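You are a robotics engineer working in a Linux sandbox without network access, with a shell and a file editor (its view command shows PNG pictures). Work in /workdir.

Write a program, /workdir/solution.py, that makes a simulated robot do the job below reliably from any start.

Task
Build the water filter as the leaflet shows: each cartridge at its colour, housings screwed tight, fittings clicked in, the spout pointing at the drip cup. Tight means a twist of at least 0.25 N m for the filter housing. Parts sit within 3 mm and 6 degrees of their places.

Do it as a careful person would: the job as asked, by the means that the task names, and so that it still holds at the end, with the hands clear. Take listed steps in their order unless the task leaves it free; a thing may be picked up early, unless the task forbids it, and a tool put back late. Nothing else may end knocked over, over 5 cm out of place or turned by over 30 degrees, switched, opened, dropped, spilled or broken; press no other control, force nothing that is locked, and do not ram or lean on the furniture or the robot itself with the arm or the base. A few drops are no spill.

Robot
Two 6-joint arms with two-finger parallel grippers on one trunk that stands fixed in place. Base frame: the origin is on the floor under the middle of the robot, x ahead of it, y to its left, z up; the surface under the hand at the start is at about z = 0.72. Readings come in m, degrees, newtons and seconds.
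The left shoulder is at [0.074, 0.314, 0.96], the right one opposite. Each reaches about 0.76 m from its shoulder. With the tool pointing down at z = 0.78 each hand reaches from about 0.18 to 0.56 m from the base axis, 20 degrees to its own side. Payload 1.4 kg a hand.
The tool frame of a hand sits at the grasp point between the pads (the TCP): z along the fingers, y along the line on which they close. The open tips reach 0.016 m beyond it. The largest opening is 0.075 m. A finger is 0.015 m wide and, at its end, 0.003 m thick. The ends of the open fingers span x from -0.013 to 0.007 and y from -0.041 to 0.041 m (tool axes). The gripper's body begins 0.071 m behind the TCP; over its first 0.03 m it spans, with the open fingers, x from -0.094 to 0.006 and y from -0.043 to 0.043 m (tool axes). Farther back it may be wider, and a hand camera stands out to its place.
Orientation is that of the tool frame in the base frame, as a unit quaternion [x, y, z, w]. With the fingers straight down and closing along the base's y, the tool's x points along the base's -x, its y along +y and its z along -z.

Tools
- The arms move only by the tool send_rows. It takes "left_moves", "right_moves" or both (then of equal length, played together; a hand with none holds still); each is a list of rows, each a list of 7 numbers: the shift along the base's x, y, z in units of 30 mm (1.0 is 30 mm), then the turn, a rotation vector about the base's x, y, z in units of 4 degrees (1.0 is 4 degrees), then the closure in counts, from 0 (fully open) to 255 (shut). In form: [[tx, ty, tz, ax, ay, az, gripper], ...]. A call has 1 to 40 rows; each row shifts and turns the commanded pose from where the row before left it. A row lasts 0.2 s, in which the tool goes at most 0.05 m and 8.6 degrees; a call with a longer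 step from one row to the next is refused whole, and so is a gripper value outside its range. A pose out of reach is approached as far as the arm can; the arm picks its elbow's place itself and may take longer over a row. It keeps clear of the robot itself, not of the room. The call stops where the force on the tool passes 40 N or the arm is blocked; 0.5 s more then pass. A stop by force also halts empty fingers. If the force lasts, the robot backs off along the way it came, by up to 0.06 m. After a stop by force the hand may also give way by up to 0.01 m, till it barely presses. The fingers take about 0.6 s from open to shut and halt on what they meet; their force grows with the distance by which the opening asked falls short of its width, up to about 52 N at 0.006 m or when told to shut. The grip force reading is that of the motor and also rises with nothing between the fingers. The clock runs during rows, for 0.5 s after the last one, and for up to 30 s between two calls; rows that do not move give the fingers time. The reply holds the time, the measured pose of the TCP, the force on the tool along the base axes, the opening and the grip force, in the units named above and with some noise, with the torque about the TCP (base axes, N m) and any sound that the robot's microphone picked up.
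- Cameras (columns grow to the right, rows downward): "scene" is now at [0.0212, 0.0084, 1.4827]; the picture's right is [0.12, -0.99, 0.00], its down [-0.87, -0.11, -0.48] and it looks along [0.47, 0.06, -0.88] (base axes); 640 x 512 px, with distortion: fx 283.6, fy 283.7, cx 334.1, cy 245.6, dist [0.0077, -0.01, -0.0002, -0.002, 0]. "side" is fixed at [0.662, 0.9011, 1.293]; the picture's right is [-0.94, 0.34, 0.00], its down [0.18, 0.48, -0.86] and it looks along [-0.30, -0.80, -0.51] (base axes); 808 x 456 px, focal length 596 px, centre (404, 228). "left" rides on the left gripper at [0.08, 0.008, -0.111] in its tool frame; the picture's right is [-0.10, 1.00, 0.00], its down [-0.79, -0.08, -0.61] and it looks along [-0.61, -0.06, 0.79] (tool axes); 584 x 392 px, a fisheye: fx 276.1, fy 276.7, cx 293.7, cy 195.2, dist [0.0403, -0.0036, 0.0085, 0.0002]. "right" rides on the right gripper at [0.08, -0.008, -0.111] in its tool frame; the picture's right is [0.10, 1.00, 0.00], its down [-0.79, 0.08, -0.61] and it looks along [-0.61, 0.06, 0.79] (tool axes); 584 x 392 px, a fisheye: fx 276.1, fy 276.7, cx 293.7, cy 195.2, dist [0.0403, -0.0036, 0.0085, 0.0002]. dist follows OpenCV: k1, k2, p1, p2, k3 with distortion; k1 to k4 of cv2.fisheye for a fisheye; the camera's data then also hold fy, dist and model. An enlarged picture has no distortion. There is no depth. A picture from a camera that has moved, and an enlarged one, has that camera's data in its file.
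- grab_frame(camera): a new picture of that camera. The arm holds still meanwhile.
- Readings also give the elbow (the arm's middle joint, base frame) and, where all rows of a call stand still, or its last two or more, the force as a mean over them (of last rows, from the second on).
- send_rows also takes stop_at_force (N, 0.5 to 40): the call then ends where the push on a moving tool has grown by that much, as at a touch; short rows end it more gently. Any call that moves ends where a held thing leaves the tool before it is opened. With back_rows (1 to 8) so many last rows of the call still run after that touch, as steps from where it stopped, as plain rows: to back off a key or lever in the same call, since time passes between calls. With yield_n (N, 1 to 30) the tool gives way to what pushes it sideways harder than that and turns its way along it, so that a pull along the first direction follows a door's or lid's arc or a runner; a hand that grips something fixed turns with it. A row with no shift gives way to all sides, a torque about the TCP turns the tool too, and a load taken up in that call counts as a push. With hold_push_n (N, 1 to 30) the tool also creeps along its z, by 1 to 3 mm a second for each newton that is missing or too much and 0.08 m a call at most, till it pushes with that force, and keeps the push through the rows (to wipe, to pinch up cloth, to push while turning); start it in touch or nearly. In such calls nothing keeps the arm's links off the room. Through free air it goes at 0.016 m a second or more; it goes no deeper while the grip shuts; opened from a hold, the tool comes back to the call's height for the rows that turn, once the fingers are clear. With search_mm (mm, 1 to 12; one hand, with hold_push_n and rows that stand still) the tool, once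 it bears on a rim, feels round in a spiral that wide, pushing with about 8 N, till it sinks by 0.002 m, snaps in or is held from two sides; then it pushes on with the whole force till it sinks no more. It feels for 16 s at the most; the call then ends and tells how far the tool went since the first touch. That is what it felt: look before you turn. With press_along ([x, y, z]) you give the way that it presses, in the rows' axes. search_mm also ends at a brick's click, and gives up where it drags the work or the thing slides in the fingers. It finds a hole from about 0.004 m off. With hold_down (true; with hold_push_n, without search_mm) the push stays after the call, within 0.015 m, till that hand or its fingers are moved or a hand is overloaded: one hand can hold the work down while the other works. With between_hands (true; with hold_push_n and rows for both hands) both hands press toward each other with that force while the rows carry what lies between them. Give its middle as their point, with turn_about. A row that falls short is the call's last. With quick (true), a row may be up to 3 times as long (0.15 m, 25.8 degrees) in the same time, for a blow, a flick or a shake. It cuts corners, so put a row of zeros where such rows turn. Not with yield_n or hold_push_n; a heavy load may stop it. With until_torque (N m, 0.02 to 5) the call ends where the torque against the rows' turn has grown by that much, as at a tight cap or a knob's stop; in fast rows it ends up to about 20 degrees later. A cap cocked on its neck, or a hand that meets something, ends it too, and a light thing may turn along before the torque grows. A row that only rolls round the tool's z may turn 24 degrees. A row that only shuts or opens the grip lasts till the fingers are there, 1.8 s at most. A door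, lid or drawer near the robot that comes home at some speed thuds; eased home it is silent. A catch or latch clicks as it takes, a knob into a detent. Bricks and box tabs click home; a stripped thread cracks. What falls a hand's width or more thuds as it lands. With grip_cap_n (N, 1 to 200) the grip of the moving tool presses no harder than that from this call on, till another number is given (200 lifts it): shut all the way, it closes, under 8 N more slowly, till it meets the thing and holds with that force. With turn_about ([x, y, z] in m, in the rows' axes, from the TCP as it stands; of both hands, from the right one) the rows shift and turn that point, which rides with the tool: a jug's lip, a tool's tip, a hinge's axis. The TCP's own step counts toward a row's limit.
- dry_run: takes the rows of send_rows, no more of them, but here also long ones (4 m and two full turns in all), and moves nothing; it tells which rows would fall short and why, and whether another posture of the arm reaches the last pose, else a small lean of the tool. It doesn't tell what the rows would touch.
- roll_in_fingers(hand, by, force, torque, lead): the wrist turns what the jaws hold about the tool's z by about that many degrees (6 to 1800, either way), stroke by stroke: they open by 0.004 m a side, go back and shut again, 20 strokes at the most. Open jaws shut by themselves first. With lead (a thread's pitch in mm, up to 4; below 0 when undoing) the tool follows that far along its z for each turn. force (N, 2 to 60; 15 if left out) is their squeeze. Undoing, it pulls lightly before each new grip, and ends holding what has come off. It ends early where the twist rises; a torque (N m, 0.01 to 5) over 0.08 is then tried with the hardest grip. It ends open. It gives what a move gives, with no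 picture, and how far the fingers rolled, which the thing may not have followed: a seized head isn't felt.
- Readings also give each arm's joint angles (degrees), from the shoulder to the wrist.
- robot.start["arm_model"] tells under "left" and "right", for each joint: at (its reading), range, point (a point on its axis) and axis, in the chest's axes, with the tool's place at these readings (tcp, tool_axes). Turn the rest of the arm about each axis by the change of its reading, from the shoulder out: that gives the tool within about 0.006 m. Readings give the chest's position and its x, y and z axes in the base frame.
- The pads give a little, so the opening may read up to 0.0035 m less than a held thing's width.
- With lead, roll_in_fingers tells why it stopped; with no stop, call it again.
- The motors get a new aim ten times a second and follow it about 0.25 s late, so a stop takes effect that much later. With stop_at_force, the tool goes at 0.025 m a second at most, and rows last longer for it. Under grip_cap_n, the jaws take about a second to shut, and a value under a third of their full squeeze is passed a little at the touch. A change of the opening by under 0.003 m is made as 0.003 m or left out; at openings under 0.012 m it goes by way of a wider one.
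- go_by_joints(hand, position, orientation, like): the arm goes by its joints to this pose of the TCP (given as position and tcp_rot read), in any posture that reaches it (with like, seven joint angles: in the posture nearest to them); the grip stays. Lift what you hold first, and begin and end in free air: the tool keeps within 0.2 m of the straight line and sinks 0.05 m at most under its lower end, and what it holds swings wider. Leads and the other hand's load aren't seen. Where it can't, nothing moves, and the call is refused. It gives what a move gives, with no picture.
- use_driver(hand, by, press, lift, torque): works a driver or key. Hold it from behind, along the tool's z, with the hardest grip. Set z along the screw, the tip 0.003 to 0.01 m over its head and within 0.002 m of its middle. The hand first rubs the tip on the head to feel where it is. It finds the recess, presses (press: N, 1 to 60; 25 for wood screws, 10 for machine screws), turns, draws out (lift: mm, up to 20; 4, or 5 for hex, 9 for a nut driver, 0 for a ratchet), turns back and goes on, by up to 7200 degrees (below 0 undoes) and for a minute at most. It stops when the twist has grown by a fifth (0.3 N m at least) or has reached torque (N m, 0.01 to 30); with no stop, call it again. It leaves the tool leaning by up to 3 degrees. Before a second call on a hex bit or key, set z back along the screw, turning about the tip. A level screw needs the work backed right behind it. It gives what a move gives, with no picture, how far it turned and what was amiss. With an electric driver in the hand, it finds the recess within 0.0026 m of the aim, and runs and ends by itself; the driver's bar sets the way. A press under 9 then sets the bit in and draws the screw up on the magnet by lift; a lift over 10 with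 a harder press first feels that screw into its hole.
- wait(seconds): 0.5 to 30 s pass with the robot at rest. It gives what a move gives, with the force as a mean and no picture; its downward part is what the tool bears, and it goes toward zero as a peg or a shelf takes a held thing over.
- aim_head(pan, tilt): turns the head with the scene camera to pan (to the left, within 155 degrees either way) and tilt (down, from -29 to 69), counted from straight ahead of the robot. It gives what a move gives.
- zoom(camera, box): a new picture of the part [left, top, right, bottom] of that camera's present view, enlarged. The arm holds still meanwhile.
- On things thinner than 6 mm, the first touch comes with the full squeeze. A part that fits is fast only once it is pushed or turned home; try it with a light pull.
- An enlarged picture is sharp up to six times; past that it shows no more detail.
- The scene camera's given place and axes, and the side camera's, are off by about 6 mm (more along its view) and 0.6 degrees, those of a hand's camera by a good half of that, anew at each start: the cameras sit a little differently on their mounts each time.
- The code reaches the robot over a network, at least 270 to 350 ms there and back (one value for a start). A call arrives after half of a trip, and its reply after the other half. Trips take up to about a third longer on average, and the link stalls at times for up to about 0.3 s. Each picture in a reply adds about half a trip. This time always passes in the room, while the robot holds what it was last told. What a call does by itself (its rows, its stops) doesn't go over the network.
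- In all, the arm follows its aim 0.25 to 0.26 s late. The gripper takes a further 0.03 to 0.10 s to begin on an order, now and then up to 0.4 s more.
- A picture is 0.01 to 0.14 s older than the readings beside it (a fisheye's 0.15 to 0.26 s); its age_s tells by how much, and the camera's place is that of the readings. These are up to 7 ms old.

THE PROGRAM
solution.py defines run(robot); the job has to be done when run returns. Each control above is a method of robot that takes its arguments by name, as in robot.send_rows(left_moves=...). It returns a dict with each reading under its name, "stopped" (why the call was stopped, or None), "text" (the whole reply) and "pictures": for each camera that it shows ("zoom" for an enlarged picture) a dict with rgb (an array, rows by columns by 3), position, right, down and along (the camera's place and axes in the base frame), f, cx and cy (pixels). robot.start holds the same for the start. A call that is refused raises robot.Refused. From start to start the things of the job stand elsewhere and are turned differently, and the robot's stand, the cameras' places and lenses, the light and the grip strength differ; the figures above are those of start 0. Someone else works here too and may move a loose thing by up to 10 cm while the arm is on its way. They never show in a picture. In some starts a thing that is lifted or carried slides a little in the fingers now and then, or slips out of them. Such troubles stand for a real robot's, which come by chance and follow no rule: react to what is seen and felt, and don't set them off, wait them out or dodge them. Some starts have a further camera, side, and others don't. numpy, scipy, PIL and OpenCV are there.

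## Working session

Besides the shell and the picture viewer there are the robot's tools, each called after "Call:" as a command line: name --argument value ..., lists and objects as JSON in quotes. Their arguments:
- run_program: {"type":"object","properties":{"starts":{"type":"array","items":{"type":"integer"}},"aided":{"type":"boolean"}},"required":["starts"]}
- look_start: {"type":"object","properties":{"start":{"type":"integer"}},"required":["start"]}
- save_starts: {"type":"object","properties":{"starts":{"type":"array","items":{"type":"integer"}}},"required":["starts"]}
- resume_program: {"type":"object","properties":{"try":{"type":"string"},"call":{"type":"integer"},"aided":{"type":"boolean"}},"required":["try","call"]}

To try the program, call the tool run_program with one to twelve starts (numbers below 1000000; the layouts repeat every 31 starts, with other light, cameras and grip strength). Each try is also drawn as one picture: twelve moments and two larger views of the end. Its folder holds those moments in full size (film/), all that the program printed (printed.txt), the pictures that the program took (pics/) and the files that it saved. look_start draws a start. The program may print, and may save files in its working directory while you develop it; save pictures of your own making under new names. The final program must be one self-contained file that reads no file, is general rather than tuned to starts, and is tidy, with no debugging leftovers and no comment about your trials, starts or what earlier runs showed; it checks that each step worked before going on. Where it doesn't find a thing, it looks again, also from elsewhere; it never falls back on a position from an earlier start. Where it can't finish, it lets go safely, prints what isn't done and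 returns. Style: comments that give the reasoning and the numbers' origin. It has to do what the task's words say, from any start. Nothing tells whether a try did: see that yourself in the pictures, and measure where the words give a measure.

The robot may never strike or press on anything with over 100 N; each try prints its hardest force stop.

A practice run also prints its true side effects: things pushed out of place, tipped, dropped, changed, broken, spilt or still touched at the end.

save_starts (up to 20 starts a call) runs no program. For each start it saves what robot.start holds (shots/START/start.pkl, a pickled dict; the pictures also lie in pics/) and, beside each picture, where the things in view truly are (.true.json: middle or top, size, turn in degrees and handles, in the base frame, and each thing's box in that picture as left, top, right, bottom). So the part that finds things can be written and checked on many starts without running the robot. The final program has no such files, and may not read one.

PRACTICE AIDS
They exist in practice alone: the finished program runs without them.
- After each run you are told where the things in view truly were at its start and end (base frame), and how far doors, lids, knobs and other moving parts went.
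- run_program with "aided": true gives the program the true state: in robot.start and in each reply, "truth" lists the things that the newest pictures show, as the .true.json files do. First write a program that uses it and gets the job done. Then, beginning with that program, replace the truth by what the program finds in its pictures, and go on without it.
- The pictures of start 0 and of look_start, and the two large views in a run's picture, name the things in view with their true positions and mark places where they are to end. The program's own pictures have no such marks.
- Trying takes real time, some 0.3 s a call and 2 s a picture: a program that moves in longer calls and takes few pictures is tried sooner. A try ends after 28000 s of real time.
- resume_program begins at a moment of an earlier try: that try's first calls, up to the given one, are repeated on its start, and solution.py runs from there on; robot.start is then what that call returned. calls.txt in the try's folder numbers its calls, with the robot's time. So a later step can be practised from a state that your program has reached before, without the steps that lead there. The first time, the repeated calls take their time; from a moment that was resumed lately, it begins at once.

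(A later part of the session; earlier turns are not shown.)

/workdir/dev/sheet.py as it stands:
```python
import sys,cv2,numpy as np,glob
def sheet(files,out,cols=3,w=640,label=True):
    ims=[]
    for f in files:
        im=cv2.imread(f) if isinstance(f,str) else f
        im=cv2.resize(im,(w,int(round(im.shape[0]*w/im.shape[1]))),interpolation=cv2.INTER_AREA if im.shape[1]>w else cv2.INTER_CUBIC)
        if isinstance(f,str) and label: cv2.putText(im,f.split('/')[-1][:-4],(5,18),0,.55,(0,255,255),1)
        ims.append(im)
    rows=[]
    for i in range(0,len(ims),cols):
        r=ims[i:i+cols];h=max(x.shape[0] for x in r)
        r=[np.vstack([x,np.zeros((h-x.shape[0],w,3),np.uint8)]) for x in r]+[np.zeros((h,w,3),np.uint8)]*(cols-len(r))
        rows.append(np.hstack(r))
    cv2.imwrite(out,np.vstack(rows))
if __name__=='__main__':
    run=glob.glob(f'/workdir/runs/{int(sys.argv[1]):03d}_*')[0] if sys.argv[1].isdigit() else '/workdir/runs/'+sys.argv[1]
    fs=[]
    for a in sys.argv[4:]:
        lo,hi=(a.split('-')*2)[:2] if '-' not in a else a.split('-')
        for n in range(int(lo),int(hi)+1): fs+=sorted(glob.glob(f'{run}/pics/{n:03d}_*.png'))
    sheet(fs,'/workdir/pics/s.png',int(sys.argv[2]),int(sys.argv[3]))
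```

```bash
cd /workdir; cat src/k_job.py
```

```text
from j_survey import *

# ----------------------------------------------------------------------------------------------
# The job
# ----------------------------------------------------------------------------------------------
ATTEMPTS = 9
SCREW_GRIP = 108 * MM   # so high on a housing that the fingers pass over the neighbours' discs


class Seat:
    """Where a thing is to end on its holder (mm, degrees), and how it gets there.

    gates: the heights above that place at which it has to find its way onto or into something, each
    with the seat whose thing forms that gate, if any. release: the height at which it is let go.
    proud: how much too high it may then look, which is well under the lowest gate."""

    def __init__(self, kind, place, gates, release, proud, turn=0):
        self.kind, self.gates, self.release, self.proud = kind, gates, release * MM, proud * MM
        self.T = pose(spin(2, turn * DEG), np.multiply(place, MM))
        self.rise = (gates[0][0] + 25 - max(release, 0)) * MM      # from the release to free air
        self.holder = self.thing = None
        self.placed = self.done = False     # a housing or a fitting is placed first, and then made fast

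    @property
    def place(self):
        return self.holder.T @ self.T

    @property
    def holds(self):
        """Whether its thing was last seen on it, however well it sat."""
        return bool(self.thing) and norm((self.thing.T - self.place)[:2, 3]) < 5 * MM

    @property
    def release_place(self):
        return shifted(self.place, Z * max(self.release, 0))


def leaflet_steps():
    """The seats, step by step. Within a step the leaflet leaves the order free."""
    rings = [Seat(RING, (x, COLLAR_Y, DECK), [(17.6, None)], 17.7, 4.5) for x in COLLAR_X]
    cartridges = [Seat(kind, (x, COLLAR_Y, DECK), [(24.6, None)], 1, 7) for kind, x in zip(CARTRIDGES, COLLAR_X)]
    discs = [Seat(DISC, (x, COLLAR_Y, DECK + CAP_TOP), [(10, under)], 0, 5) for under, x in zip(cartridges, COLLAR_X)]
    housings = [Seat(HOUSING, (x, COLLAR_Y, DECK + 4), [(111, under), (13.4, None)], 3, 11.5)
                for under, x in zip(discs, COLLAR_X)]
    cup = Seat(CUP, (FRAME_X, FRAME_Y, SHELF), [(4.4, None)], -1.5, 3)
    grid = Seat(GRID, (FRAME_X, FRAME_Y, SHELF + 4), [(15.6, None)], -2, 5)
    knob, nipple, spout = (Seat(kind, (SOCKETS[name][0], SOCKET_Y, SOCKETS[name][1]), [(length, None)], 0, 3.5, 180)
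                           for kind, name, length in ((KNOB, "knob", STEM), (NIPPLE, "nipple", STEM),
                                                      (SPOUT, "spout", SPOUT_STEM)))
    return [rings, cartridges, discs, housings, [cup], [grid], [knob, nipple], [spout]]


class Job(Surveyor):
    def __init__(self, robot):
        super().__init__(robot)
        self.refused = robot.Refused
        self.steps = leaflet_steps()
        self.seats = sum(self.steps, [])

    # ---- putting a thing on its seat

    def fetch(self, seat):
        """Takes the seat's thing, or else the easiest loose one of its kind, in a grip that serves there."""
        rise, used = seat.rise + 5 * MM, [other.thing for other in self.seats]
        thing = seat.thing or min((thing for thing in self.world.of_kind(seat.kind) if thing not in used),
                                  key=lambda thing: self.planner.effort(thing, seat.release_place, rise))
        for _ in range(6):
            goal, lift = seat.release_place, max(40 * MM, seat.rise if thing.holder else 0)
            wedged = thing.kind is RING and thing.T[2, 2] < np.cos(9 * DEG)     # it is first laid flat
            other = thing if wedged else self.planner.hindrance(thing)
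            if other:
                arm, grip, turn = self.planner.easiest(other, *self.planner.taking_costs(other, 40 * MM))
                self.pick(arm, other, grip, turn, 40 * MM)
                self.put_aside(arm)
                continue
            arm, grip, turn, target = self.planner.next_move(thing, lift, goal, rise)
            swivel = thing.kind is SPOUT and target is not goal
            self.pick(arm, thing, grip, turn, 0 if swivel else lift)
            if target is goal:
                return arm
            (self.swivel if swivel else self.put_down)(arm, target)
        raise Trouble("no grip serves for the " + thing.kind.name)

    def swivel(self, arm, T):
        """Turns the spout in its hole, as far as the way is free, till its outlet points as at pose T."""
        spout, (before, holder), tcp = arm.held, self.source, arm.tcp
        angles = np.linspace(0, wrap(heading(T[:3, 0]) - heading(before[:3, 0])), 32)
        path = np.array([turned(tcp, Z * angle, before[:3, 3]) for angle in angles])
        ease = self.world.ease(arm, arm.joints_for(path), arm.opening)[:, :len(RADII)].min(1)
        stopped = arm.shake(path[np.logical_and.accumulate(ease > min(ease[0], 0.5) - 0.2)])
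        self.let_go(arm)
        spout.T, spout.holder = pose(spin(2, heading(spout.T[:3, 0])), before[:3, 3]), holder
        done(stopped)

    def put_down(self, arm, T):
        if arm.held.kind is not SPOUT:
            return super().put_down(arm, T)
        block = self.world.of_kind(BLOCK)[0]
        seat = Seat(SPOUT, Z * BLOCK_TOP, [(SPOUT_STEM, None)], 0, 0, heading((inv(block.T) @ T)[:3, 0]) / DEG)
        seat.holder, spout = block, arm.held
        self.set_on(arm, seat)
        if (arm.tcp @ arm.in_hand - seat.place)[2, 3] > 5 * MM:
            raise Trouble("it does not go into its block")
        self.let_go(arm)
        spout.T, spout.holder = seat.place, block

    def take_aim(self, arm, seat, under, **doubts):
        """Looks at the held thing and the holder from one posture, so that the arm's errors drop out.
        Returns the pose to aim at, which follows the top of the thing underneath, since that may lean."""
        middle = apply(seat.holder.T, seat.T[:3, 3] * [1, 0.3, 0] + Z * 0.03)
        self.see_held(arm, **doubts)
        view = self.frame(arm, arm.held, disc_round(middle, 0.08))
        doubt = self.see_holder(arm, view, seat.holder)
        aim = seat.place
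        if under:
            T, play = under.place, 2 * MM if under.kind is DISC else 0.5 * MM
            found = self.locate(view, under.thing, doubt(T[:3, 3]) + spread([play, play, 0.3 * MM], 1.2 * DEG), T)
            note("under", found, T)
            if found.support > 0.4:
                top = Z * under.thing.shape.corners[:, 2].max() - Z * 5 * MM
                under.thing.T, aim = found.T, shifted(aim, (apply(found.T, top) - apply(T, top)) * [1, 1, 0])
            elif found.count > 25 and colour_match(view, under.thing.shape, T) < 0.2:
                under.placed, under.done, under.thing.lost = False, False, True
                raise Trouble("the %s has left its place" % under.kind.name)
        return aim

    def pass_gate(self, arm, seat, turn, gate, under, end):
        """Shakes the held thing down through a gate, and on to the height `end`. Where it lands on the
        rim, the soft arm slides off sideways by some millimetres; then the aim is moved back by as much,
        and circles. The next attempt lands short of the gate, so that the slide carries it over."""
        def goal(x, y, height):
            return shifted(aim @ turn, aim[:3, :3] @ [x, y, height]) @ inv(arm.in_hand)

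        def place():
            T = inv(aim) @ arm.tcp @ arm.in_hand
            note("at", T[:3, 3] / MM, T[:2, 2] / DEG, arm.force)
            return T[:2, 3], T[2, 3] if T[2, 2] > np.cos(7 * DEG) else gate      # tilted, it hangs on the rim

        blur = 3 * MM * (seat.kind is SPOUT)    # its mirror finish leaves its height in doubt
        low = max(gate - 9 * MM - blur / 2, seat.release)
        passed = max(gate - 3.5 * MM - blur, (gate + low) / 2 - blur)
        start = np.zeros(2)
        for attempt in range(3):
            aim = self.take_aim(arm, seat, under)
            self.settle(arm, goal(0, 0, gate + 10 * MM), arm.in_hand[:3, 3], 1.5 * MM)
            aim = self.take_aim(arm, seat, under)
            path = polyline(16, (*start, gate + 7 * MM), (*start, low))
            for radius in np.array([0, 1, 1.8, 2.6] + [3.6, 4.6] * (attempt > 0 and not under)) * MM:
                if radius:
                    k = np.arange(1, 25)[:, None]
                    circle = np.hstack([np.cos(0.7 * k), np.sin(0.7 * k), 0 * k]) * np.minimum(1, (24 - k) / 3)
                    path = path[-1] + np.minimum(1, k / 8) * (radius * circle - [*np.clip(miss, -5 * MM, 5 * MM), 0])
                done(arm.shake([goal(*point) for point in path]))
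                miss, height = place()
                if height < passed + MM:
                    self.see_held(arm)      # it may have slid up in the fingers instead
                    miss, height = place()
                if height < passed and (radius or norm(miss) < 2.5 * MM):
                    if radius or end < gate - 9 * MM:
                        done(arm.ease_to(goal(0, 0, end)))
                        miss, height = place()
                    if seat.kind not in FITTINGS or height < gate / 2:      # a rim may be seen too high
                        return
                    break
                if not radius:
                    start = start - np.clip(0.3 * (miss - start), -1.7 * MM, 1.7 * MM)
                if norm(path[-1, :2] - miss) > 11 * MM:
                    break
            if blur:    # it has stood on the rim, which tells how far off it is along the line of sight
                ray = unit(arm.in_hand[:3, 3] - arm.mount[:3, 3])
                slope, error = arm.tcp[2, :3] @ ray, np.clip(gate - 0.5 * MM - height, -5 * MM, 5 * MM)
                arm.in_hand = shifted(arm.in_hand, ray * error * slope / (slope ** 2 + 0.1))
            self.lift(arm, gate + 12 * MM - height)
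        raise Trouble("it does not go in")

    def click(self, arm, seat):
        """Pushes a fitting harder and harder, up to the 30 N that any push fit needs, till it is heard
        to snap. Either way it is left in its socket."""
        for force in (8, 14, 20, 25, 30, 34, 37):
            stopped = arm.exert(force * DOWN, arm.in_hand[:3, 3])
            note("push", force, arm.force, arm.clicked, stopped)
            if arm.clicked or stopped:
                break
        arm.relax()
        seat.placed, seat.done, seat.thing.holder = True, arm.clicked, self.base
        self.let_go(arm)
        if not seat.done:
            raise Trouble("it does not click in")
        if not self.sits(arm, seat, seat.proud):    # it is locked now, and must not be pulled at
            print("The %s has clicked in, but is not seen to sit straight." % seat.kind.name)
        seat.thing.T, seat.thing.lost = seat.place, False

    def push_home(self, seat):
        """Takes a fitting that stands in its socket anew, in a grip that can push harder."""
        thing = seat.thing
        arm, grip, turn = self.planner.easiest(thing, *self.planner.taking_costs(thing, push=35))
        self.pick(arm, thing, grip, turn, 0)
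        self.click(arm, seat)

    def measure(self, arm, view, seat):
        """How a seat's thing lies relative to it; None if it isn't seen there."""
        thing = seat.thing
        self.see_holder(arm, view, self.base)
        found = self.locate(view, thing, spread(np.array([2, 2, 5]) * MM, 3 * DEG), seat.place)
        T = inv(seat.place) @ found.T
        note("seated", thing.kind.name, found.support, found.count, T[:3, 3] / MM, T[:2, 2] / DEG, heading(T[:3, 0]) / DEG)
        if found.support < 0.5:
            return None
        thing.T = found.T
        return T

    def sits(self, arm, seat, proud):
        """Whether a thing is on its seat; a doubtful picture is followed by others from elsewhere."""
        thing = seat.thing
        thing.T = seat.place
        view = self.frame(arm, thing, disc_round(thing.T[:3, 3], 0.09))
        for look in range(3):
            T = self.measure(arm, view, seat)
            if T is not None:
                askew = not thing.kind.round and abs(wrap(heading(T[:3, 0]), np.pi)) > 5.5 * DEG
                if norm(T[:2, 3]) < 3.5 * MM and T[2, 3] < proud and T[2, 2] > np.cos(5.5 * DEG) and not askew:
                    thing.T = seat.place @ pose(None, Z * max(T[2, 3], 0) * (thing.kind is HOUSING))
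                    return True
                if thing.kind is RING and T[2, 2] < np.cos(9 * DEG):
                    break
            if look < 2:
                arm, view = self.look_from_elsewhere(thing.centre, 0.1, 0.18, 0.3)
        thing.lost = T is None
        return False

    def set_on(self, arm, seat):
        if seat.kind is RING:
            return self.hook_ring(arm, seat)
        turn = self.bring(arm, seat.release_place, seat.rise)
        for k, (gate, under) in enumerate(seat.gates):
            end = (seat.gates[k + 1][0] + 17) * MM if k + 1 < len(seat.gates) else seat.release
            self.pass_gate(arm, seat, turn, gate * MM, under, end)

    def hook_ring(self, arm, seat):
        """The inner finger can't pass the collar's rim, so a ring has to fall the rest of the way. One that
        catches the rim as it falls will wedge: its far half is dipped round the collar and drawn against
        it, and it is let go only when a picture shows that half under the rim."""
        def goal(up, out):
            T = seat.release_place @ turn @ inv(arm.in_hand) @ dip
            return shifted(T, (Z * up + unit((seat.place[:3, 3] - apply(T, TIP)) * [1, 1, 0]) * out) * MM)

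        far = Y * np.sign(arm.in_hand[1, 3])
        dip = turned(np.eye(4), np.cross(arm.in_hand[:3, 2], far) * 8 * DEG, TIP)
        turn = self.bring(arm, seat.release_place, seat.rise, dip)
        half = spin(2, np.array([-70, 0, 70]) * DEG) @ unit(far @ arm.in_hand[:3, :3] * [1, 1, 0]) * 24.4 * MM
        for _ in range(4):
            self.take_aim(arm, seat, None)
            self.settle(arm, goal(13, 1.5), arm.in_hand[:3, 3], 1.3 * MM)
            self.take_aim(arm, seat, None)
            path = polyline(16, (13, 1.5), (8, 1.5), (2.5, 1.5), (0, -1.5), (-1, -1.5))
            done(arm.shake([goal(up, out) for up, out in path]))
            self.take_aim(arm, seat, None, fresh=True, bend=5)
            T = inv(seat.place) @ arm.tcp @ arm.in_hand
            note("hook", T[:3, 3] / MM, T[:2, 2] / DEG, apply(T, half)[:, 2] / MM)
            if apply(T, half)[:, 2].max() < 15.5 * MM and norm(T[:2, 3]) < 2.3 * MM and T[2, 2] > np.cos(12 * DEG):
                return
            self.lift(arm, 20 * MM)
        raise Trouble("it does not go round the collar")

    def claim_ring(self, seat):
        """A ring that hangs on a collar belongs to that seat, however it got there. Unless it still rests
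        on the rim, it counts as placed; in doubt, one try takes it for this and another for that."""
        for ring in self.world.of_kind(RING):
            T = inv(seat.place) @ ring.T
            if norm(T[:2, 3]) < 7 * MM:
                for other in self.seats:
                    other.thing = None if other.thing is ring else other.thing
                high_side = T[2, 3] + 26.5 * MM * norm(T[:2, 2])
                seat.thing, ring.holder = ring, self.base
                seat.placed = high_side < (17.3 + self.planner.whim * self.draw.uniform(-4, 4)) * MM

    def press_ring(self, seat):
        """Frees a ring that is wedged round its collar. A corner of the shut fingertips follows the
        collar's wall (radius 23 mm) down onto the ring's high side, stepping out past the rim."""
        def goal(radius, up):
            R = attitude(ways + turns, leans)
            corner = np.array([5.5, 0, 16]) + np.outer(np.sign(turns), 3.2 * Y)
            place = spin(2, ways) @ X * radius + Z * up - np.einsum("nij,nj->ni", R, corner)
            return poses(R, seat.place[:3, 3] + place * MM)

        ring, arm = seat.thing, self.active
        if (ring.T - seat.place)[2, 3] > seat.proud or not arm:
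            choices = np.meshgrid(range(-45, 46, 15), range(-90, 91, 45), [0, 10])
            aside, turns, leans = (angles.ravel() * DEG for angles in choices)
            ways, ring.T = heading(-ring.T[:3, 2]) + aside, seat.place
            costs = {arm: self.world.stance_costs(arm, goal(25, 9), 0, 35 * MM, True) + 3 * aside ** 2
                     + leans + self.planner.whim * self.draw.random(len(aside)) for arm in self.arms.values()}
            arm = min(costs, key=lambda arm: costs[arm].min())
            k = np.argmin(costs[arm])
            note("press", costs[arm][k], arm.hand, aside[k] / DEG, turns[k] / DEG, leans[k] / DEG)
            self.hover(arm, goal(25, 9)[k], 40 * MM, 0)
            for up in (35, 27):
                self.see_holder(arm, self.frame(arm, ring, disc_round(ring.centre, 0.08)), self.base)
                self.settle(arm, goal(24.3, up)[k], TIP, 1.3 * MM)
            path = polyline(18, (24.3, 27), (24.3, 17), (25.3, 14), (23.5, 8))
            done(arm.shake([goal(*point)[k] for point in path]))
            note("pressed", (apply(arm.tcp, TIP) - apply(goal(23.5, 8)[k], TIP)) / MM)
            self.rise_clear(arm)
        seat.done = self.sits(arm, seat, seat.proud)
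        if not seat.done:
            raise Trouble("it is wedged on its collar")

    def install(self, seat):
        """Puts a thing on its seat. One that did not sit the last time is taken off and put on anew."""
        arm = self.fetch(seat)
        seat.thing = arm.held
        self.set_on(arm, seat)
        if seat.kind in FITTINGS:
            return self.click(arm, seat)
        self.let_go(arm)
        seat.thing.holder = self.base
        if not self.sits(arm, seat, seat.proud):
            raise Trouble("it does not sit as it should")
        seat.placed, seat.done, seat.thing.lost = True, seat.kind is not HOUSING, False

    # ---- screwing

    def screw_grip(self, thing, lean, bearing):
        R = attitude(bearing, lean)
        return poses(R, thing.T[:3, 3] + Z * SCREW_GRIP - R @ PAD)

    def stroke(self, thing):
        """The arm, lean and range of bearings that give the longest free stroke round a housing."""
        strokes = []
        for arm in self.arms.values():
            bearings = heading(thing.T[:3, 3] - waist(arm.hand)) + np.arange(-110, 111, 5) * DEG
            for lean in np.arange(0, 51, 10) * DEG:
                costs = self.world.stance_costs(arm, self.screw_grip(thing, lean, bearings), 0.068, 45 * MM)
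                for first in range(len(bearings)):
                    for last in range(first + 4, len(bearings)):
                        worst = costs[first:last + 1].max()
                        strokes.append((worst + 2 / (bearings[last] - bearings[first]) + (lean > 41 * DEG),
                                        arm, lean, bearings[last], bearings[first]))
        cost, *stroke = min(strokes, key=lambda s: s[0] + self.planner.whim * self.draw.random())
        note("STROKE", cost, stroke[0].hand, np.array(stroke[1:]) / DEG)
        if not np.isfinite(cost):
            raise Trouble("no room to turn it")
        return stroke

    def tighten(self, arm):
        """Whether a housing holds against well over the 0.25 N m asked for. The aim creeps on round its
        axis by 0.6 degrees a row, so that the arm's lag adds no more than 0.2 N m to the stop's torque."""
        arm.grip(0, grip_cap_n=40)
        tcp = arm.tcp
        joints = np.array([arm.exact_joints_for(turned(tcp, -Z * k * 0.6 * DEG, apply(tcp, PAD))) for k in range(24)])
        stopped = arm.send(arm.aim + joints[1:] - joints[0], until_torque=0.36)
        note("tighten", str(stopped)[:17], wrap(heading(tcp[:3, 1]) - heading(arm.tcp[:3, 1])) / DEG)
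        arm.relax()
        return "torque" in str(stopped)

    def screw(self, seat):
        """Turns a housing down in strokes: two turns of a 4 mm thread. The grip of a stroke slips at
        0.5 N m, so that the end of the thread can't be rammed."""
        thing = seat.thing
        arm, lean, start, end = self.stroke(thing)
        self.hover(arm, self.screw_grip(thing, lean, start), 45 * MM, 0.068)
        self.settle(arm, shifted(self.screw_grip(thing, lean, start), Z * 35 * MM), PAD, 2.5 * MM)
        turned_by, tight, stalls = 0.0, False, 0
        while not tight and turned_by < 1300 * DEG and stalls < 4:
            view = self.frame(arm, thing, disc_round(thing.T[:3, 3], 0.08))
            self.see_holder(arm, view, self.base)
            found = self.locate(view, thing, spread(np.array([1, 1, 2]) * MM, DEG))
            note("housing", found, thing.T, (inv(seat.place) @ found.T)[:3, 3] / MM)
            if found.support > 0.5:
                thing.T = pose(thing.T[:3, :3], found.T[:3, 3])
            done(arm.ease_to(self.screw_grip(thing, lean, start), 5 * MM))
            arm.grip(0, grip_cap_n=25 if turned_by < 850 * DEG else 40)
            bearings = np.linspace(start, end, int((start - end) / (5 * DEG)) + 2)
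            path = [shifted(T, -Z * MM * (1 + 4 * (start - b) / (2 * np.pi)))
                    for b, T in zip(bearings, self.screw_grip(thing, lean, bearings))]
            before = heading(arm.tcp[:3, 1])
            stopped = arm.follow([arm.exact_joints_for(T) for T in path[1:]], 0.15, until_torque=0.3)
            note("stroke", wrap(before - heading(arm.tcp[:3, 1])) / DEG, str(stopped)[:17])
            if stopped:
                tight, stalls = self.tighten(arm), stalls + 1
            else:
                arm.relax()
            gone = (before - heading(arm.tcp[:3, 1]) + 0.5) % (2 * np.pi) - 0.5
            turned_by += gone
            arm.grip(0.068)
            thing.T = shifted(thing.T, -Z * 4 * MM * gone / (2 * np.pi))
            back = np.linspace(start - gone, start, int(gone / (8 * DEG)) + 3)[1:]
            done(arm.follow([arm.exact_joints_for(T) for T in self.screw_grip(thing, lean, back)], 0.2))
        self.rise_clear(arm)
        seat.done = self.sits(arm, seat, 3 * MM) and tight
        if not seat.done:
            raise Trouble("it is not screwed down tight")

    # ---- the whole

    def recover(self):
        """Brings the working hand into the clear, empties it, and finds whatever has gone missing."""
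        arm = self.active
        if arm and arm.held:
            if arm.opening < SHUT:
                arm.drop()
            else:
                with suppress(Trouble):
                    self.see_held(arm, fresh=True)
        if arm and not arm.held and arm.opening < arm.width + SPARE / 2:
            arm.grip(min(arm.width + SPARE, OPEN))
        if arm:
            self.rise_clear(arm)
        if arm and arm.held:
            arm.clung += 1
            by_touch = arm.clung > 2 and arm.held.kind is not SPOUT     # lying, the spout can't be found again
            (self.put_down_by_touch if by_touch else self.put_aside)(arm)
        for thing in self.world.things:
            if thing.lost:
                self.find_again(thing)

    def persist(self, step, *arguments):
        """Tries a step till it works, each time a little differently."""
        self.world.sore = []
        for attempt in range(ATTEMPTS):
            self.planner.whim = 0.15 * attempt
            try:
                self.recover()
                return step(*arguments)
            except (Trouble, self.refused) as trouble:
                note("TROUBLE", step.__name__, trouble)
                self.world.sore += [(arm, arm.q) for arm in self.arms.values() if arm is self.active]
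                last = trouble
        raise Trouble(str(last))

    def advance(self):
        """Works on the first seat that is not done. If its thing can't be had, the step's others go first."""
        for seat in self.steps[0]:
            if not seat.done:
                self.claim_ring(seat)
        step, seat = next((step, seat) for step in self.steps for seat in step if not seat.done)
        seat.placed &= seat.holds
        make_fast = {RING: self.press_ring, HOUSING: self.screw}.get(seat.kind, self.push_home)
        try:
            (make_fast if seat.placed else self.install)(seat)
        except Trouble:
            step.sort(key=lambda other: other is seat and not seat.thing)
            raise

    def order_seats(self):
        """Far seats first, as seen from where the things lie, so that none is built in."""
        for step in self.steps:
            source = np.mean([thing.centre for seat in step for thing in self.world.of_kind(seat.kind)], 0)
            for seat in step:
                seat.holder = self.base
            step.sort(key=lambda seat: -norm(seat.place[:3, 3] - source))

    def build(self):
        for step in (self.wake, self.learn_arms, self.take_stock, self.order_seats):
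            self.persist(step)
        for _ in range(2 * len(self.seats)):
            if not all(seat.done for seat in self.seats):
                self.persist(self.advance)

    def withdraw(self):
        """Empties the hands and folds the arms."""
        for thing in self.world.things:
            thing.lost = False
        try:
            self.persist(lambda: self.active and self.park(self.active))
        except Trouble:
            if self.active and self.active.held:
                self.put_down_by_touch(self.active)
                self.park(self.active)
            raise


def run(robot):
    job = Job(robot)
    for stage in (job.build, job.withdraw):
        try:
            stage()
        except (Trouble, robot.Refused) as trouble:
            print("Stopped:", trouble)
    undone = [seat.kind.name + " (in place, but not fast)" * seat.placed for seat in job.seats if not seat.done]
    print("Not done: " + ", ".join(undone) if undone else "The water filter is built.")
```

```bash
cd /workdir; cat dev/x48.py; cat dev/off.py; ls -la fits.pkl dev/fits.pkl 2>/dev/null; ls runs | tail -40
```

```text
from off import *
import itertools,re
np.set_printoptions(precision=1,suppress=True,linewidth=150)
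tot={}
for run in sorted(glob.glob('/workdir/runs/04[78]_start*')+glob.glob('/workdir/runs/052_start*')):
    name=os.path.basename(run)
    notes={}
    for l in open(run+'/notes.txt'):
        m=re.match(r'#(\d+) \d+s held sup ([\d.]+) n (\d+).*\[(.*)\]',l)
        if m: notes[int(m[1])]=(float(m[2]),int(m[3]),np.array(m[4].split(),float))
    grips=[int(re.match(r'#(\d+)',l)[1]) for l in open(run+'/notes.txt') if ' grip ' in l[:22]]
    ats=[int(re.match(r'#(\d+)',l)[1]) for l in open(run+'/notes.txt') if ' at ' in l[:22] or ' hook ' in l[:22]]
    rs={r['call']:r for r in records(name+'/fits.pkl') if r['who']=='see_held'}
    for call,r in rs.items():
        if call not in notes or r['kind']=='seal ring': continue
        sup,n,d=notes[call];shape=KINDS_BY_NAME[r['kind']].shape
        T1=nudged(r['T0'],d*U6)
        g=max(x for x in grips if x<call);touched=any(g<a<=call for a in ats)
        c=apply(r['T0'],shape.centre);e=(apply(T1,shape.centre)-c)/MM;ray=unit(c-r['viewT'][:3,3])
        tot[r['kind']]=tot.get(r['kind'],0)+1
        if norm(e)>(5.5 if r['kind']=='spout' else 4) and not touched: print(name[2:],call,call-g,r['kind'][:8],sup,n,'h %.1f z %.1f along %.1f across %.1f rot %.1f'%(norm(e[:2]),e[2],e@ray,norm(e-ray*(e@ray)),norm(d[3:])))
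print(tot)
"offline: from off import *  -> names of solution.py; job=restore(None,'013_start0/ck_cal.pkl')"
import sys;sys.path[:0]=['/workdir/dev']
exec(compile(open('/workdir/solution.py').read(),'solution.py','exec'),globals())
from sheet import sheet
def note(*w):
    w=list(w)
    if len(w)>2 and isinstance(w[1],Fit):
        f=w[1];w[1:3]=['sup %.2f n %d sh %.2f'%(f.support,f.count,f.share),difference(f.T,w[2])/U6]
    print(*w)

import json
def records(path):
    out=[]
    for f in sorted(glob.glob('/workdir/runs/'+path)):
        with open(f,'rb') as h:
            while 1:
                try: out.append(dict(pickle.load(h),run=os.path.dirname(f)))
                except EOFError: break
    return out
_js={}
def view_of(r):
    if r['run'] not in _js: _js[r['run']]=[(f,json.load(open(f))) for f in glob.glob(r['run']+'/pics/*zoom.json')]
    f,j=min(_js[r['run']],key=lambda x:norm(np.subtract(x[1]['position'],r['key'][0]))*100+norm(np.subtract(x[1]['along'],r['key'][1]))*10+abs(x[1]['f']-r['key'][2])*.01)
    v=View(dict(j,rgb=cv2.imread(f[:-4]+'png')[...,::-1].copy()),r['viewT']);v.free=np.kron(np.unpackbits(r['free'])[:292*292].reshape(292,292),np.ones((2,2),np.uint8))
    v.covers=[(KINDS_BY_NAME[k].shape,T,1.5*MM) for k,T in r['covers'] if k in KINDS_BY_NAME];return v
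047_start44
047_start60
048_start104
048_start110
048_start32
048_start34
048_start36
048_start45
048_start46
048_start49
048_start52
048_start53
048_start70
048_start81
049_start45
050_start45
051_start133
051_start167
051_start55
051_start58
051_start59
051_start61
051_start62
051_start64
051_start66
051_start68
051_start69
051_start72
052_start133
052_start167
052_start55
052_start58
052_start59
052_start61
052_start62
052_start64
052_start66
052_start68
052_start69
052_start72
```

```bash
cd /workdir/dev; timeout 500 python3 x48.py; sed -n 1,80p ../src/c_fit.py
```

```text
7_start102 538 2 drip cup 0.68 120 h 2.5 z -3.4 along 4.0 across 1.3 rot 1.8
7_start102 582 2 drip gri 0.57 154 h 7.6 z -0.5 along -6.3 across 4.4 rot 0.9
7_start102 585 5 drip gri 0.68 138 h 3.9 z 5.5 along -5.8 across 3.3 rot 4.7
7_start109 748 1 spout 0.79 94 h 11.0 z -5.1 along 12.1 across 1.1 rot 3.3
7_start116 481 2 housing 0.76 102 h 25.5 z -1.5 along -15.1 across 20.7 rot 1.5
7_start116 482 3 housing 0.77 102 h 25.4 z -1.6 along -14.9 across 20.6 rot 1.4
7_start116 484 5 housing 0.51 124 h 14.0 z -6.5 along -4.0 across 14.9 rot 6.6
7_start116 497 2 housing 0.91 103 h 2.9 z -5.5 along 6.2 across 0.2 rot 4.0
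7_start116 628 2 drip gri 0.7 101 h 10.0 z -1.4 along 3.5 across 9.5 rot 2.8
7_start116 631 5 drip gri 0.75 110 h 9.4 z -0.1 along -2.0 across 9.2 rot 1.7
7_start136 373 2 housing 1.02 123 h 2.2 z -4.4 along -2.3 across 4.3 rot 1.1
7_start136 589 5 drip cup 0.84 135 h 0.4 z -5.3 along 2.0 across 4.9 rot 0.5
7_start136 618 10 drip gri 0.92 85 h 3.2 z -8.4 along -1.6 across 8.9 rot 14.6
7_start31 161 2 ceramic  0.94 127 h 2.6 z -14.5 along 1.3 across 14.7 rot 2.3
7_start31 585 2 drip cup 0.77 115 h 5.7 z -6.1 along 7.8 across 3.0 rot 3.9
7_start31 588 5 drip cup 0.75 116 h 1.7 z 6.4 along -6.5 across 1.1 rot 1.9
7_start33 645 4 drip gri 0.55 159 h 3.0 z -3.7 along 0.0 across 4.7 rot 1.5
7_start37 300 5 housing 0.94 109 h 0.9 z -4.6 along -2.6 across 3.9 rot 0.2
7_start38 571 5 housing 1.07 119 h 1.6 z -5.9 along -0.1 across 6.1 rot 2.1
7_start38 648 2 drip cup 0.7 112 h 3.1 z -3.9 along 4.7 across 1.7 rot 4.6
7_start41 272 5 spacer d 0.89 76 h 0.6 z -4.3 along 1.4 across 4.1 rot 2.7
7_start44 464 2 housing 0.53 144 h 4.9 z -7.0 along 8.3 across 1.8 rot 0.8
7_start44 500 2 housing 0.52 136 h 3.2 z -5.8 along 6.0 across 2.7 rot 1.4
7_start60 334 2 knob 0.91 58 h 2.7 z 9.0 along -9.4 across 0.3 rot 1.2
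7_start60 808 10 spout 1.02 111 h 4.1 z 4.0 along -5.5 across 1.7 rot 1.2
8_start104 725 4 spout 1.0 95 h 5.4 z 8.4 along -9.7 across 2.3 rot 1.8
8_start110 462 5 housing 0.93 109 h 4.3 z -1.1 along 3.4 across 2.8 rot 2.1
8_start110 672 4 drip gri 0.6 154 h 2.6 z -4.8 along 0.8 across 5.4 rot 1.1
8_start110 802 8 spout 0.99 112 h 4.7 z 4.4 along -6.2 across 1.8 rot 1.3
8_start32 558 5 drip cup 0.9 125 h 0.2 z -7.2 along 5.2 across 4.9 rot 1.1
8_start32 588 2 drip cup 0.99 124 h 9.5 z 4.4 along -10.3 across 2.1 rot 0.9
8_start36 194 4 carbon c 0.94 120 h 0.5 z -4.8 along 1.1 across 4.7 rot 0.4
8_start45 651 5 drip cup 0.93 123 h 0.3 z -4.8 along 2.8 across 3.9 rot 0.5
8_start45 719 2 inlet ni 0.69 26 h 8.8 z 2.1 along -9.0 across 0.8 rot 5.3
8_start46 719 5 knob 0.94 67 h 1.4 z -3.8 along 4.1 across 0.3 rot 0.9
8_start46 764 4 spout 0.94 111 h 4.6 z 4.5 along -6.2 across 1.8 rot 1.6
8_start53 417 5 housing 0.99 122 h 1.4 z -5.4 along 0.2 across 5.6 rot 1.4
8_start53 728 5 spout 0.99 112 h 3.9 z 4.1 along -5.3 across 1.8 rot 1.1
8_start70 206 2 ceramic  0.85 108 h 5.3 z -21.8 along 0.8 across 22.4 rot 2.9
8_start81 526 10 housing 1.07 121 h 0.4 z -6.4 along -1.4 across 6.3 rot 1.4
8_start81 856 2 inlet ni 0.53 36 h 3.0 z -2.9 along -2.1 across 3.6 rot 9.4
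2_start133 569 2 drip gri 0.73 108 h 9.8 z 0.2 along 2.2 across 9.6 rot 3.5
2_start133 571 4 drip gri 0.76 111 h 9.3 z -0.1 along -2.2 across 9.0 rot 0.9
2_start133 706 2 spout 0.88 131 h 8.9 z -13.1 along 15.6 across 2.9 rot 1.6
2_start167 598 2 drip gri 0.71 84 h 3.8 z -6.3 along -2.6 across 6.9 rot 12.8
2_start167 752 1 spout 1.02 45 h 15.4 z -4.9 along 8.3 across 13.8 rot 10.1
2_start58 569 2 drip cup 0.71 121 h 6.3 z -5.6 along 7.8 across 3.2 rot 12.6
2_start58 572 5 drip cup 0.77 127 h 4.7 z -1.0 along -0.7 across 4.8 rot 2.3
2_start59 291 9 spacer d 0.85 72 h 1.5 z -4.8 along -0.8 across 5.0 rot 0.9
2_start59 597 5 drip cup 0.76 152 h 2.1 z -7.4 along 4.2 across 6.4 rot 0.9
2_start59 778 5 spout 0.83 111 h 4.8 z 4.8 along -6.5 across 1.9 rot 1.2
2_start62 749 11 spout 0.94 110 h 4.9 z 4.6 along -6.4 across 1.9 rot 2.0
2_start64 596 5 drip cup 0.96 126 h 0.3 z -4.3 along 2.3 across 3.7 rot 0.5
2_start64 638 2 inlet ni 0.9 78 h 1.3 z -4.3 along 4.1 across 1.9 rot 8.1
2_start66 787 2 spout 1.01 120 h 0.9 z -6.4 along 3.7 across 5.3 rot 1.4
2_start68 600 2 drip gri 0.66 125 h 10.0 z -1.0 along -1.1 across 10.0 rot 3.5
2_start68 602 4 drip gri 0.72 116 h 9.4 z 0.4 along 0.5 across 9.4 rot 1.2
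2_start69 589 2 drip cup 0.75 116 h 4.7 z -4.9 along 6.2 across 2.7 rot 3.3
2_start69 751 5 spout 1.0 113 h 4.2 z 3.9 along -5.4 across 1.8 rot 1.5
{'sediment cartridge': 145, 'carbon cartridge': 144, 'ceramic cartridge': 148, 'spacer disc': 439, 'housing': 860, 'drip cup': 193, 'drip grid': 183, 'knob': 194, 'inlet nipple': 241, 'spout': 184}
from a_geom import *

# ----------------------------------------------------------------------------------------------
# Fitting a known shape to the edges in a picture
# ----------------------------------------------------------------------------------------------
# Edges are looked for in log RGB, where a step is the same under any light or colour cast. Each
# edge of a shape names the mix of channels that is higher on its inner side; ANY takes both signs.
NONE, ANY, BRIGHT, DARK, BLUE, RED, ORANGE, GREEN, YELLOW = range(9)
MIXES = np.array([[0, 0, 0], [1 / 3, 1 / 3, 1 / 3], [1 / 3, 1 / 3, 1 / 3], [-1 / 3, -1 / 3, -1 / 3],
                  [-1, 0, 1], [1, -1, 0], [1, 0, -1], [-.5, 1, -.5], [.5, .5, -1]], np.float32)
HALF_STEP = 0.15    # a step of this height counts half as much as a perfect one
WHITE, BLACK, NAVY, GLASS, CLAY, RUBBER, LEAF, BRASS, BARS, METAL = range(10)   # colours of surfaces


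class Shape:
    """Edges and solids of a thing in its own frame; all lengths are given in mm."""

    def __init__(self, spacing=3.0, pitch=12.0, stretch=(0, 0)):
        self.spacing, self.pitch = spacing, pitch   # between edge points, and between skin points
        self.stretch = np.array([*stretch, 0])
        self.rows = []      # point, tangent, inner side, two face normals, mix as outline / as crease
        self.flanks = []    # rings on round walls: their outline depends on the viewpoint
        self.boxes = []
        self.drums = []
        self.skin = []      # point, normal and colour of places on the solids
        self.clarity = 1.0  # the share of its edges that a good picture shows
        self.twins = []     # displacements at which most of its edges meet others of them

    def edge(self, points, tangent, inner, face1, face2, outline, crease):
        columns = [np.broadcast_to(np.asarray(a, float), points.shape)
                   for a in (points * MM, tangent, inner, face1, face2)]
        self.rows.append(np.hstack(columns + [np.tile([outline, crease], (len(points), 1))]))

    def line(self, p, q, face1, face2, outline, crease=NONE, inner=None):
        p, q = np.array(p, float), np.array(q, float)
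        n = max(2, int(round(norm(q - p) / self.spacing)))
        points = p + (np.arange(n)[:, None] + 0.5) / n * (q - p)
        inner = -(np.array(face1) + face2) if inner is None else inner
        self.edge(points, unit(q - p), inner, face1, face2, outline, crease)

    def patch(self, x0, x1, y0, y1, z, mix):
        """A coloured rectangle on a level face."""
        for p, q, inner in (((x0, y0), (x1, y0), Y), ((x0, y1), (x1, y1), -Y),
                            ((x0, y0), (x0, y1), X), ((x1, y0), (x1, y1), -X)):
            self.line((*p, z), (*q, z), Z, Z, NONE, mix, inner)

    def rim(self, r, z, face1, face2, outline, crease, inner, at=(0, 0)):
        """A circle between two faces; their normals and the inner side are (radial, axial) pairs.
        With a stretch, its quarters are pulled apart into a rectangle with round corners."""
        n = 4 * max(2, int(round(np.pi / 2 * r / self.spacing)))
        a = (np.arange(n) + 0.5) * 2 * np.pi / n
        radial = np.stack([np.cos(a), np.sin(a), 0 * a], 1)
        centres = np.sign(radial) * self.stretch
        for out in (X, Y, -X, -Y):
            side = np.abs(np.cross(Z, out)) * self.stretch
            count = int(round(2 * norm(side) / self.spacing))
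            radial = np.vstack([radial, np.tile(out, (count, 1))])
            centres = np.vstack([centres, out * self.stretch + np.outer(np.linspace(-1, 1, count), side)])
        face1, face2, inner = (v[0] * radial + v[1] * Z for v in (face1, face2, inner))
        self.edge([*at, z] + centres + r * radial, np.cross(Z, radial), inner, face1, face2, outline, crease)

    def top_rim(self, r, z, wall, outline, crease, at=(0, 0)):
        """The rim of a top face, outer (wall 1) or inner (wall -1); the mixes are those of the top."""
        self.rim(r, z, (0, 1), (wall, 0), outline, crease, (-wall, 0), at)

    def band(self, r, z, mix, toward):
        """A change of colour round a wall; the mix lies above (toward 1) or below (-1) it."""
        self.rim(r, z, (1, 0), (1, 0), NONE, mix, (0, toward))

    def flank(self, p, q, r0, r1, mix):
        """A round wall between two points of its axis."""
        p, q = np.array(p, float), np.array(q, float)
        n = max(2, int(round(norm(q - p) / self.spacing)))
        for s in (np.arange(n) + 0.5) / n:
            self.flanks.append([*(p + s * (q - p)) * MM, *unit(q - p), (r0 + s * (r1 - r0)) * MM, mix])

    def lathe(self, mix, *profile):
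        """The outline of a turned profile of (r, z) points that has the material on its left."""
        points = np.array(profile, float)
        normals = unit(np.diff(points, axis=0))[:, ::-1] * [1, -1]
```

```bash
cd /workdir; awk '/CHECKPOINT/{c=$0} {print}' runs/052_start133/notes.txt | tail -75 | cut -c1-170
```

```text
#745 1729s among spout 0.0 [ 0.41 -0.34  0.74] 171.17 [(0.0, 171), (0.0, 176), (0.0, -179), (0.0, -174), (0.0, -169), (0.0, -164), (0.0, -159), (0.0, -154)]
#745 1729s among spout 0.33 [ 0.5  -0.01  0.77] -82.93 [(0.33, -83), (0.0, 82)]
#747 1733s among spout 0.0 [ 0.41 -0.34  0.74] 171.17 [(0.0, 171), (0.0, 176), (0.0, -179), (0.0, -174), (0.0, -169), (0.0, -164), (0.0, -159), (0.0, -154)]
#747 1733s among spout 0.41 [ 0.5  -0.01  0.77] -85.74 [(0.41, -86), (0.0, 82)]
#749 1737s among spout 0.0 [ 0.41 -0.34  0.74] 171.17 [(0.0, 171), (0.0, 176), (0.0, -179), (0.0, -174), (0.0, -169), (0.0, -164), (0.0, -159), (0.0, -154)]
#749 1737s among spout 0.42 [ 0.5  -0.01  0.77] -86.49 [(0.42, -86), (0.0, 82)]
#787 1776s among spout 0.23 [ 0.41 -0.34  0.74] 143.11 [(0.23, 143), (0.16, 146), (0.2, 137), (0.15, 152), (0.18, 171), (0.2, 130), (0.17, 159), (0.16, -172)]
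#787 1776s among spout 0.39 [ 0.5  -0.01  0.77] -87.33 [(0.39, -87), (0.16, 83)]
#822 1822s among spout 0.19 [ 0.41 -0.34  0.74] 143.27 [(0.16, 145), (0.19, 143), (0.14, 151), (0.18, 138), (0.16, 131), (0.12, -176), (0.13, -169), (0.15, 160)]
#822 1822s among spout 0.36 [ 0.5  -0.01  0.77] -87.7 [(0.36, -88), (0.15, 82)]
#822 1822s TROUBLE advance the spout is not found
#826 1844s among spout 0.0 [ 0.41 -0.34  0.74] 171.17 [(0.0, 171), (0.0, 176), (0.0, -179), (0.0, -174), (0.0, -169), (0.0, -164), (0.0, -159), (0.0, -154)]
#826 1844s among spout 0.39 [ 0.5  -0.01  0.77] -89.06 [(0.39, -89), (0.0, 82)]
#828 1850s among spout 0.0 [ 0.41 -0.34  0.74] 171.17 [(0.0, 171), (0.0, 176), (0.0, -179), (0.0, -174), (0.0, -169), (0.0, -164), (0.0, -159), (0.0, -154)]
#828 1850s among spout 0.32 [ 0.5  -0.01  0.77] -89.07 [(0.32, -89), (0.0, 82)]
#830 1854s among spout 0.0 [ 0.41 -0.34  0.74] 171.17 [(0.0, 171), (0.0, 176), (0.0, -179), (0.0, -174), (0.0, -169), (0.0, -164), (0.0, -159), (0.0, -154)]
#830 1854s among spout 0.3 [ 0.5  -0.01  0.77] -89.06 [(0.3, -89), (0.0, 82)]
#868 1893s among spout 0.19 [ 0.41 -0.34  0.74] 135.09 [(0.18, 142), (0.19, 144), (0.19, 135), (0.16, 152), (0.15, 153), (0.16, 171), (0.15, -175), (0.16, 130)]
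#868 1893s among spout 0.35 [ 0.5  -0.01  0.77] -90.85 [(0.35, -91), (0.15, 82)]
#906 1942s among spout 0.17 [ 0.41 -0.34  0.74] 143.59 [(0.15, 142), (0.14, 151), (0.17, 144), (0.16, 173), (0.15, -178), (0.12, 153), (0.16, 136), (0.16, 173)]
#906 1942s among spout 0.34 [ 0.5  -0.01  0.77] -89.53 [(0.34, -90), (0.13, 83)]
#906 1942s TROUBLE advance the spout is not found
#910 1964s among spout 0.0 [ 0.41 -0.34  0.74] 171.17 [(0.0, 171), (0.0, 176), (0.0, -179), (0.0, -174), (0.0, -169), (0.0, -164), (0.0, -159), (0.0, -154)]
#910 1964s among spout 0.3 [ 0.5  -0.01  0.77] -89.84 [(0.3, -90), (0.0, 82)]
#912 1967s among spout 0.0 [ 0.41 -0.34  0.74] 116.17 [(0.0, 116), (0.0, 121), (0.0, 111), (0.0, 41), (0.0, 126), (0.0, 106), (0.0, 131), (0.0, 136)]
#912 1967s among spout 0.38 [ 0.5  -0.01  0.77] -87.51 [(0.38, -88), (0.0, 82)]
#914 1971s among spout 0.16 [ 0.41 -0.33  0.74] 106.09 [(0.13, 122), (0.14, 126), (0.15, 115), (0.1, 133), (0.09, 111), (0.08, 40), (0.08, 138), (0.16, 106)]
#914 1971s among spout 0.37 [ 0.5  -0.01  0.77] -87.38 [(0.37, -87), (0.04, 80)]
#952 2010s among spout 0.2 [ 0.41 -0.34  0.74] 142.42 [(0.2, 142), (0.18, 144), (0.15, 151), (0.19, 137), (0.18, 131), (0.18, 172), (0.14, -172), (0.17, 154)]
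#952 2010s among spout 0.37 [ 0.5  -0.01  0.77] -89.68 [(0.37, -90), (0.16, 81)]
#990 2059s among spout 0.26 [ 0.41 -0.35  0.74] 170.44 [(0.18, -174), (0.18, 144), (0.26, 170), (0.2, 144), (0.15, -170), (0.18, 135), (0.17, -162), (0.17, 131)]
#990 2059s among spout 0.38 [ 0.5  -0.01  0.77] -89.02 [(0.38, -89), (0.15, 82)]
#990 2059s TROUBLE advance the spout is not found
#994 2082s among spout 0.59 [ 0.41 -0.33  0.74] 80.74 [(0.53, 71), (0.59, 81), (0.0, -99), (0.59, 81), (0.0, 91), (0.54, 71), (0.0, -69), (0.0, -124)]
#994 2082s stops spout 12 7.47 13 -9999
#994 2082s target True [ 0.5  -0.01  0.77] 39 19
#994 2082s PLAN spout 5.97 right 259 0
#999 2094s block sup 0.94 n 182 sh 0.94 [ 1.83  0.4  -0.11 -0.01 -0.03 -0.9 ]
#999 2094s loose sup 0.06 n 155 sh 0.88 [ 0.11 -0.02  0.    0.13  0.21 -3.48] 1.0 []
#999 2094s TROUBLE advance it is not where it was
#1003 2101s among spout 0.15 [ 0.41 -0.34  0.74] 139.83 [(0.15, 130), (0.13, 127), (0.15, 140), (0.14, 137), (0.11, 122), (0.09, 115), (0.1, 150), (0.1, 169)]
#1003 2101s among spout 0.07 [ 0.41 -0.33  0.75] 76.36 [(0.07, 76), (0.05, 82)]
#1005 2105s among spout 0.14 [ 0.42 -0.34  0.75] 150.57 [(0.1, 53), (0.13, 140), (0.12, 130), (0.1, 53), (0.14, 151), (0.12, 127), (0.13, 180), (0.1, 72)]
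#1005 2105s among spout 0.12 [ 0.42 -0.34  0.75] 85.54 [(0.09, 80), (0.12, 86)]
#1007 2111s among spout 0.15 [ 0.41 -0.34  0.74] 179.34 [(0.15, -30), (0.11, -36), (0.1, -41), (0.15, 179), (0.14, 150), (0.14, 140), (0.1, -48), (0.1, 53)]
#1007 2111s among spout 0.09 [ 0.42 -0.34  0.75] 83.89 [(0.09, 80), (0.09, 84)]
#1045 2153s among spout 0.19 [ 0.41 -0.34  0.74] 146.5 [(0.19, 147), (0.17, 141), (0.16, 144), (0.16, 136), (0.17, 157), (0.15, 130), (0.17, 173), (0.13, -172)]
#1045 2153s among spout 0.13 [ 0.42 -0.33  0.74] 78.01 [(0.13, 81), (0.13, 78)]
#1083 2201s among spout 0.17 [ 0.41 -0.34  0.74] 147.68 [(0.17, 148), (0.16, 142), (0.15, 137), (0.15, 132), (0.17, 148), (0.17, 159), (0.13, 127), (0.16, 175)]
#1083 2201s among spout 0.13 [ 0.41 -0.34  0.74] 77.65 [(0.13, 81), (0.13, 78)]
#1083 2201s TROUBLE advance the spout is not found
#1087 2228s among spout 0.28 [ 0.41 -0.34  0.74] 174.0 [(0.19, -172), (0.28, 174), (0.26, 176), (0.18, 131), (0.18, 135), (0.15, 139), (0.16, 157), (0.21, 147)]
#1087 2228s among spout 0.09 [ 0.41 -0.33  0.74] 82.48 [(0.09, 83), (0.09, 82)]
#1089 2232s among spout 0.21 [ 0.41 -0.34  0.74] 174.01 [(0.16, -172), (0.21, 174), (0.2, 176), (0.15, 131), (0.13, 119), (0.15, 135), (0.15, 125), (0.13, 139)]
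#1089 2232s among spout 0.09 [ 0.41 -0.34  0.74] 83.08 [(0.09, 83), (0.09, 82)]
#1091 2235s among spout 0.18 [ 0.41 -0.34  0.74] 174.01 [(0.14, -172), (0.18, 174), (0.13, 131), (0.13, 135), (0.12, 119), (0.17, 176), (0.11, 139), (0.13, 125)]
#1091 2235s among spout 0.1 [ 0.41 -0.33  0.74] 81.81 [(0.1, 82), (0.09, 82)]
#1129 2278s among spout 0.17 [ 0.41 -0.34  0.74] 130.68 [(0.16, 144), (0.16, 143), (0.17, 138), (0.15, 145), (0.16, 156), (0.14, -172), (0.17, 131), (0.17, 173)]
#1129 2278s among spout 0.14 [ 0.41 -0.33  0.74] 80.68 [(0.14, 81), (0.11, 80)]
#1167 2328s among spout 0.17 [ 0.41 -0.34  0.74] 156.71 [(0.16, 145), (0.16, 143), (0.17, -169), (0.16, 151), (0.17, 157), (0.15, -166), (0.16, -160), (0.16, 138)]
#1167 2328s among spout 0.16 [ 0.41 -0.34  0.74] 79.21 [(0.14, 80), (0.16, 79)]
#1167 2328s TROUBLE advance the spout is not found
#1171 2352s among spout 0.13 [ 0.41 -0.34  0.74] -138.53 [(0.09, 77), (0.09, -145), (0.08, 50), (0.13, -139), (0.09, 66), (0.1, 79), (0.05, 114), (0.1, -157)]
#1171 2352s among spout 0.1 [ 0.42 -0.34  0.74] 79.16 [(0.1, 79), (0.08, 81)]
#1173 2357s among spout 0.15 [ 0.41 -0.34  0.75] 80.28 [(0.14, 64), (0.15, 77), (0.14, 115), (0.15, 53), (0.12, 108), (0.15, 80), (0.14, 49), (0.14, 59)]
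#1173 2357s among spout 0.15 [ 0.42 -0.34  0.75] 82.84 [(0.14, 80), (0.15, 83)]
#1175 2362s among spout 0.18 [ 0.42 -0.34  0.75] 58.45 [(0.18, 74), (0.16, 63), (0.18, 55), (0.16, 115), (0.18, 58), (0.18, 69), (0.18, 82), (0.15, 107)]
#1175 2362s among spout 0.18 [ 0.42 -0.34  0.74] 83.29 [(0.18, 81), (0.18, 83)]
#1213 2403s among spout 0.17 [ 0.41 -0.34  0.74] 144.13 [(0.17, 144), (0.17, 143), (0.15, 136), (0.15, 148), (0.15, 155), (0.16, 130), (0.16, 54), (0.16, 63)]
#1213 2403s among spout 0.18 [ 0.41 -0.34  0.74] 79.98 [(0.18, 80), (0.16, 80)]
#1251 2452s among spout 0.18 [ 0.41 -0.34  0.74] 145.46 [(0.18, 145), (0.18, 144), (0.16, 136), (0.16, 150), (0.16, 156), (0.16, 131), (0.15, 58), (0.14, -166)]
#1251 2452s among spout 0.19 [ 0.42 -0.34  0.74] 80.2 [(0.19, 80), (0.18, 80)]
#1251 2452s TROUBLE advance the spout is not found
#1251 2452s CHECKPOINT <lambda> cpu 289
#1252 2471s END cpu 289
```

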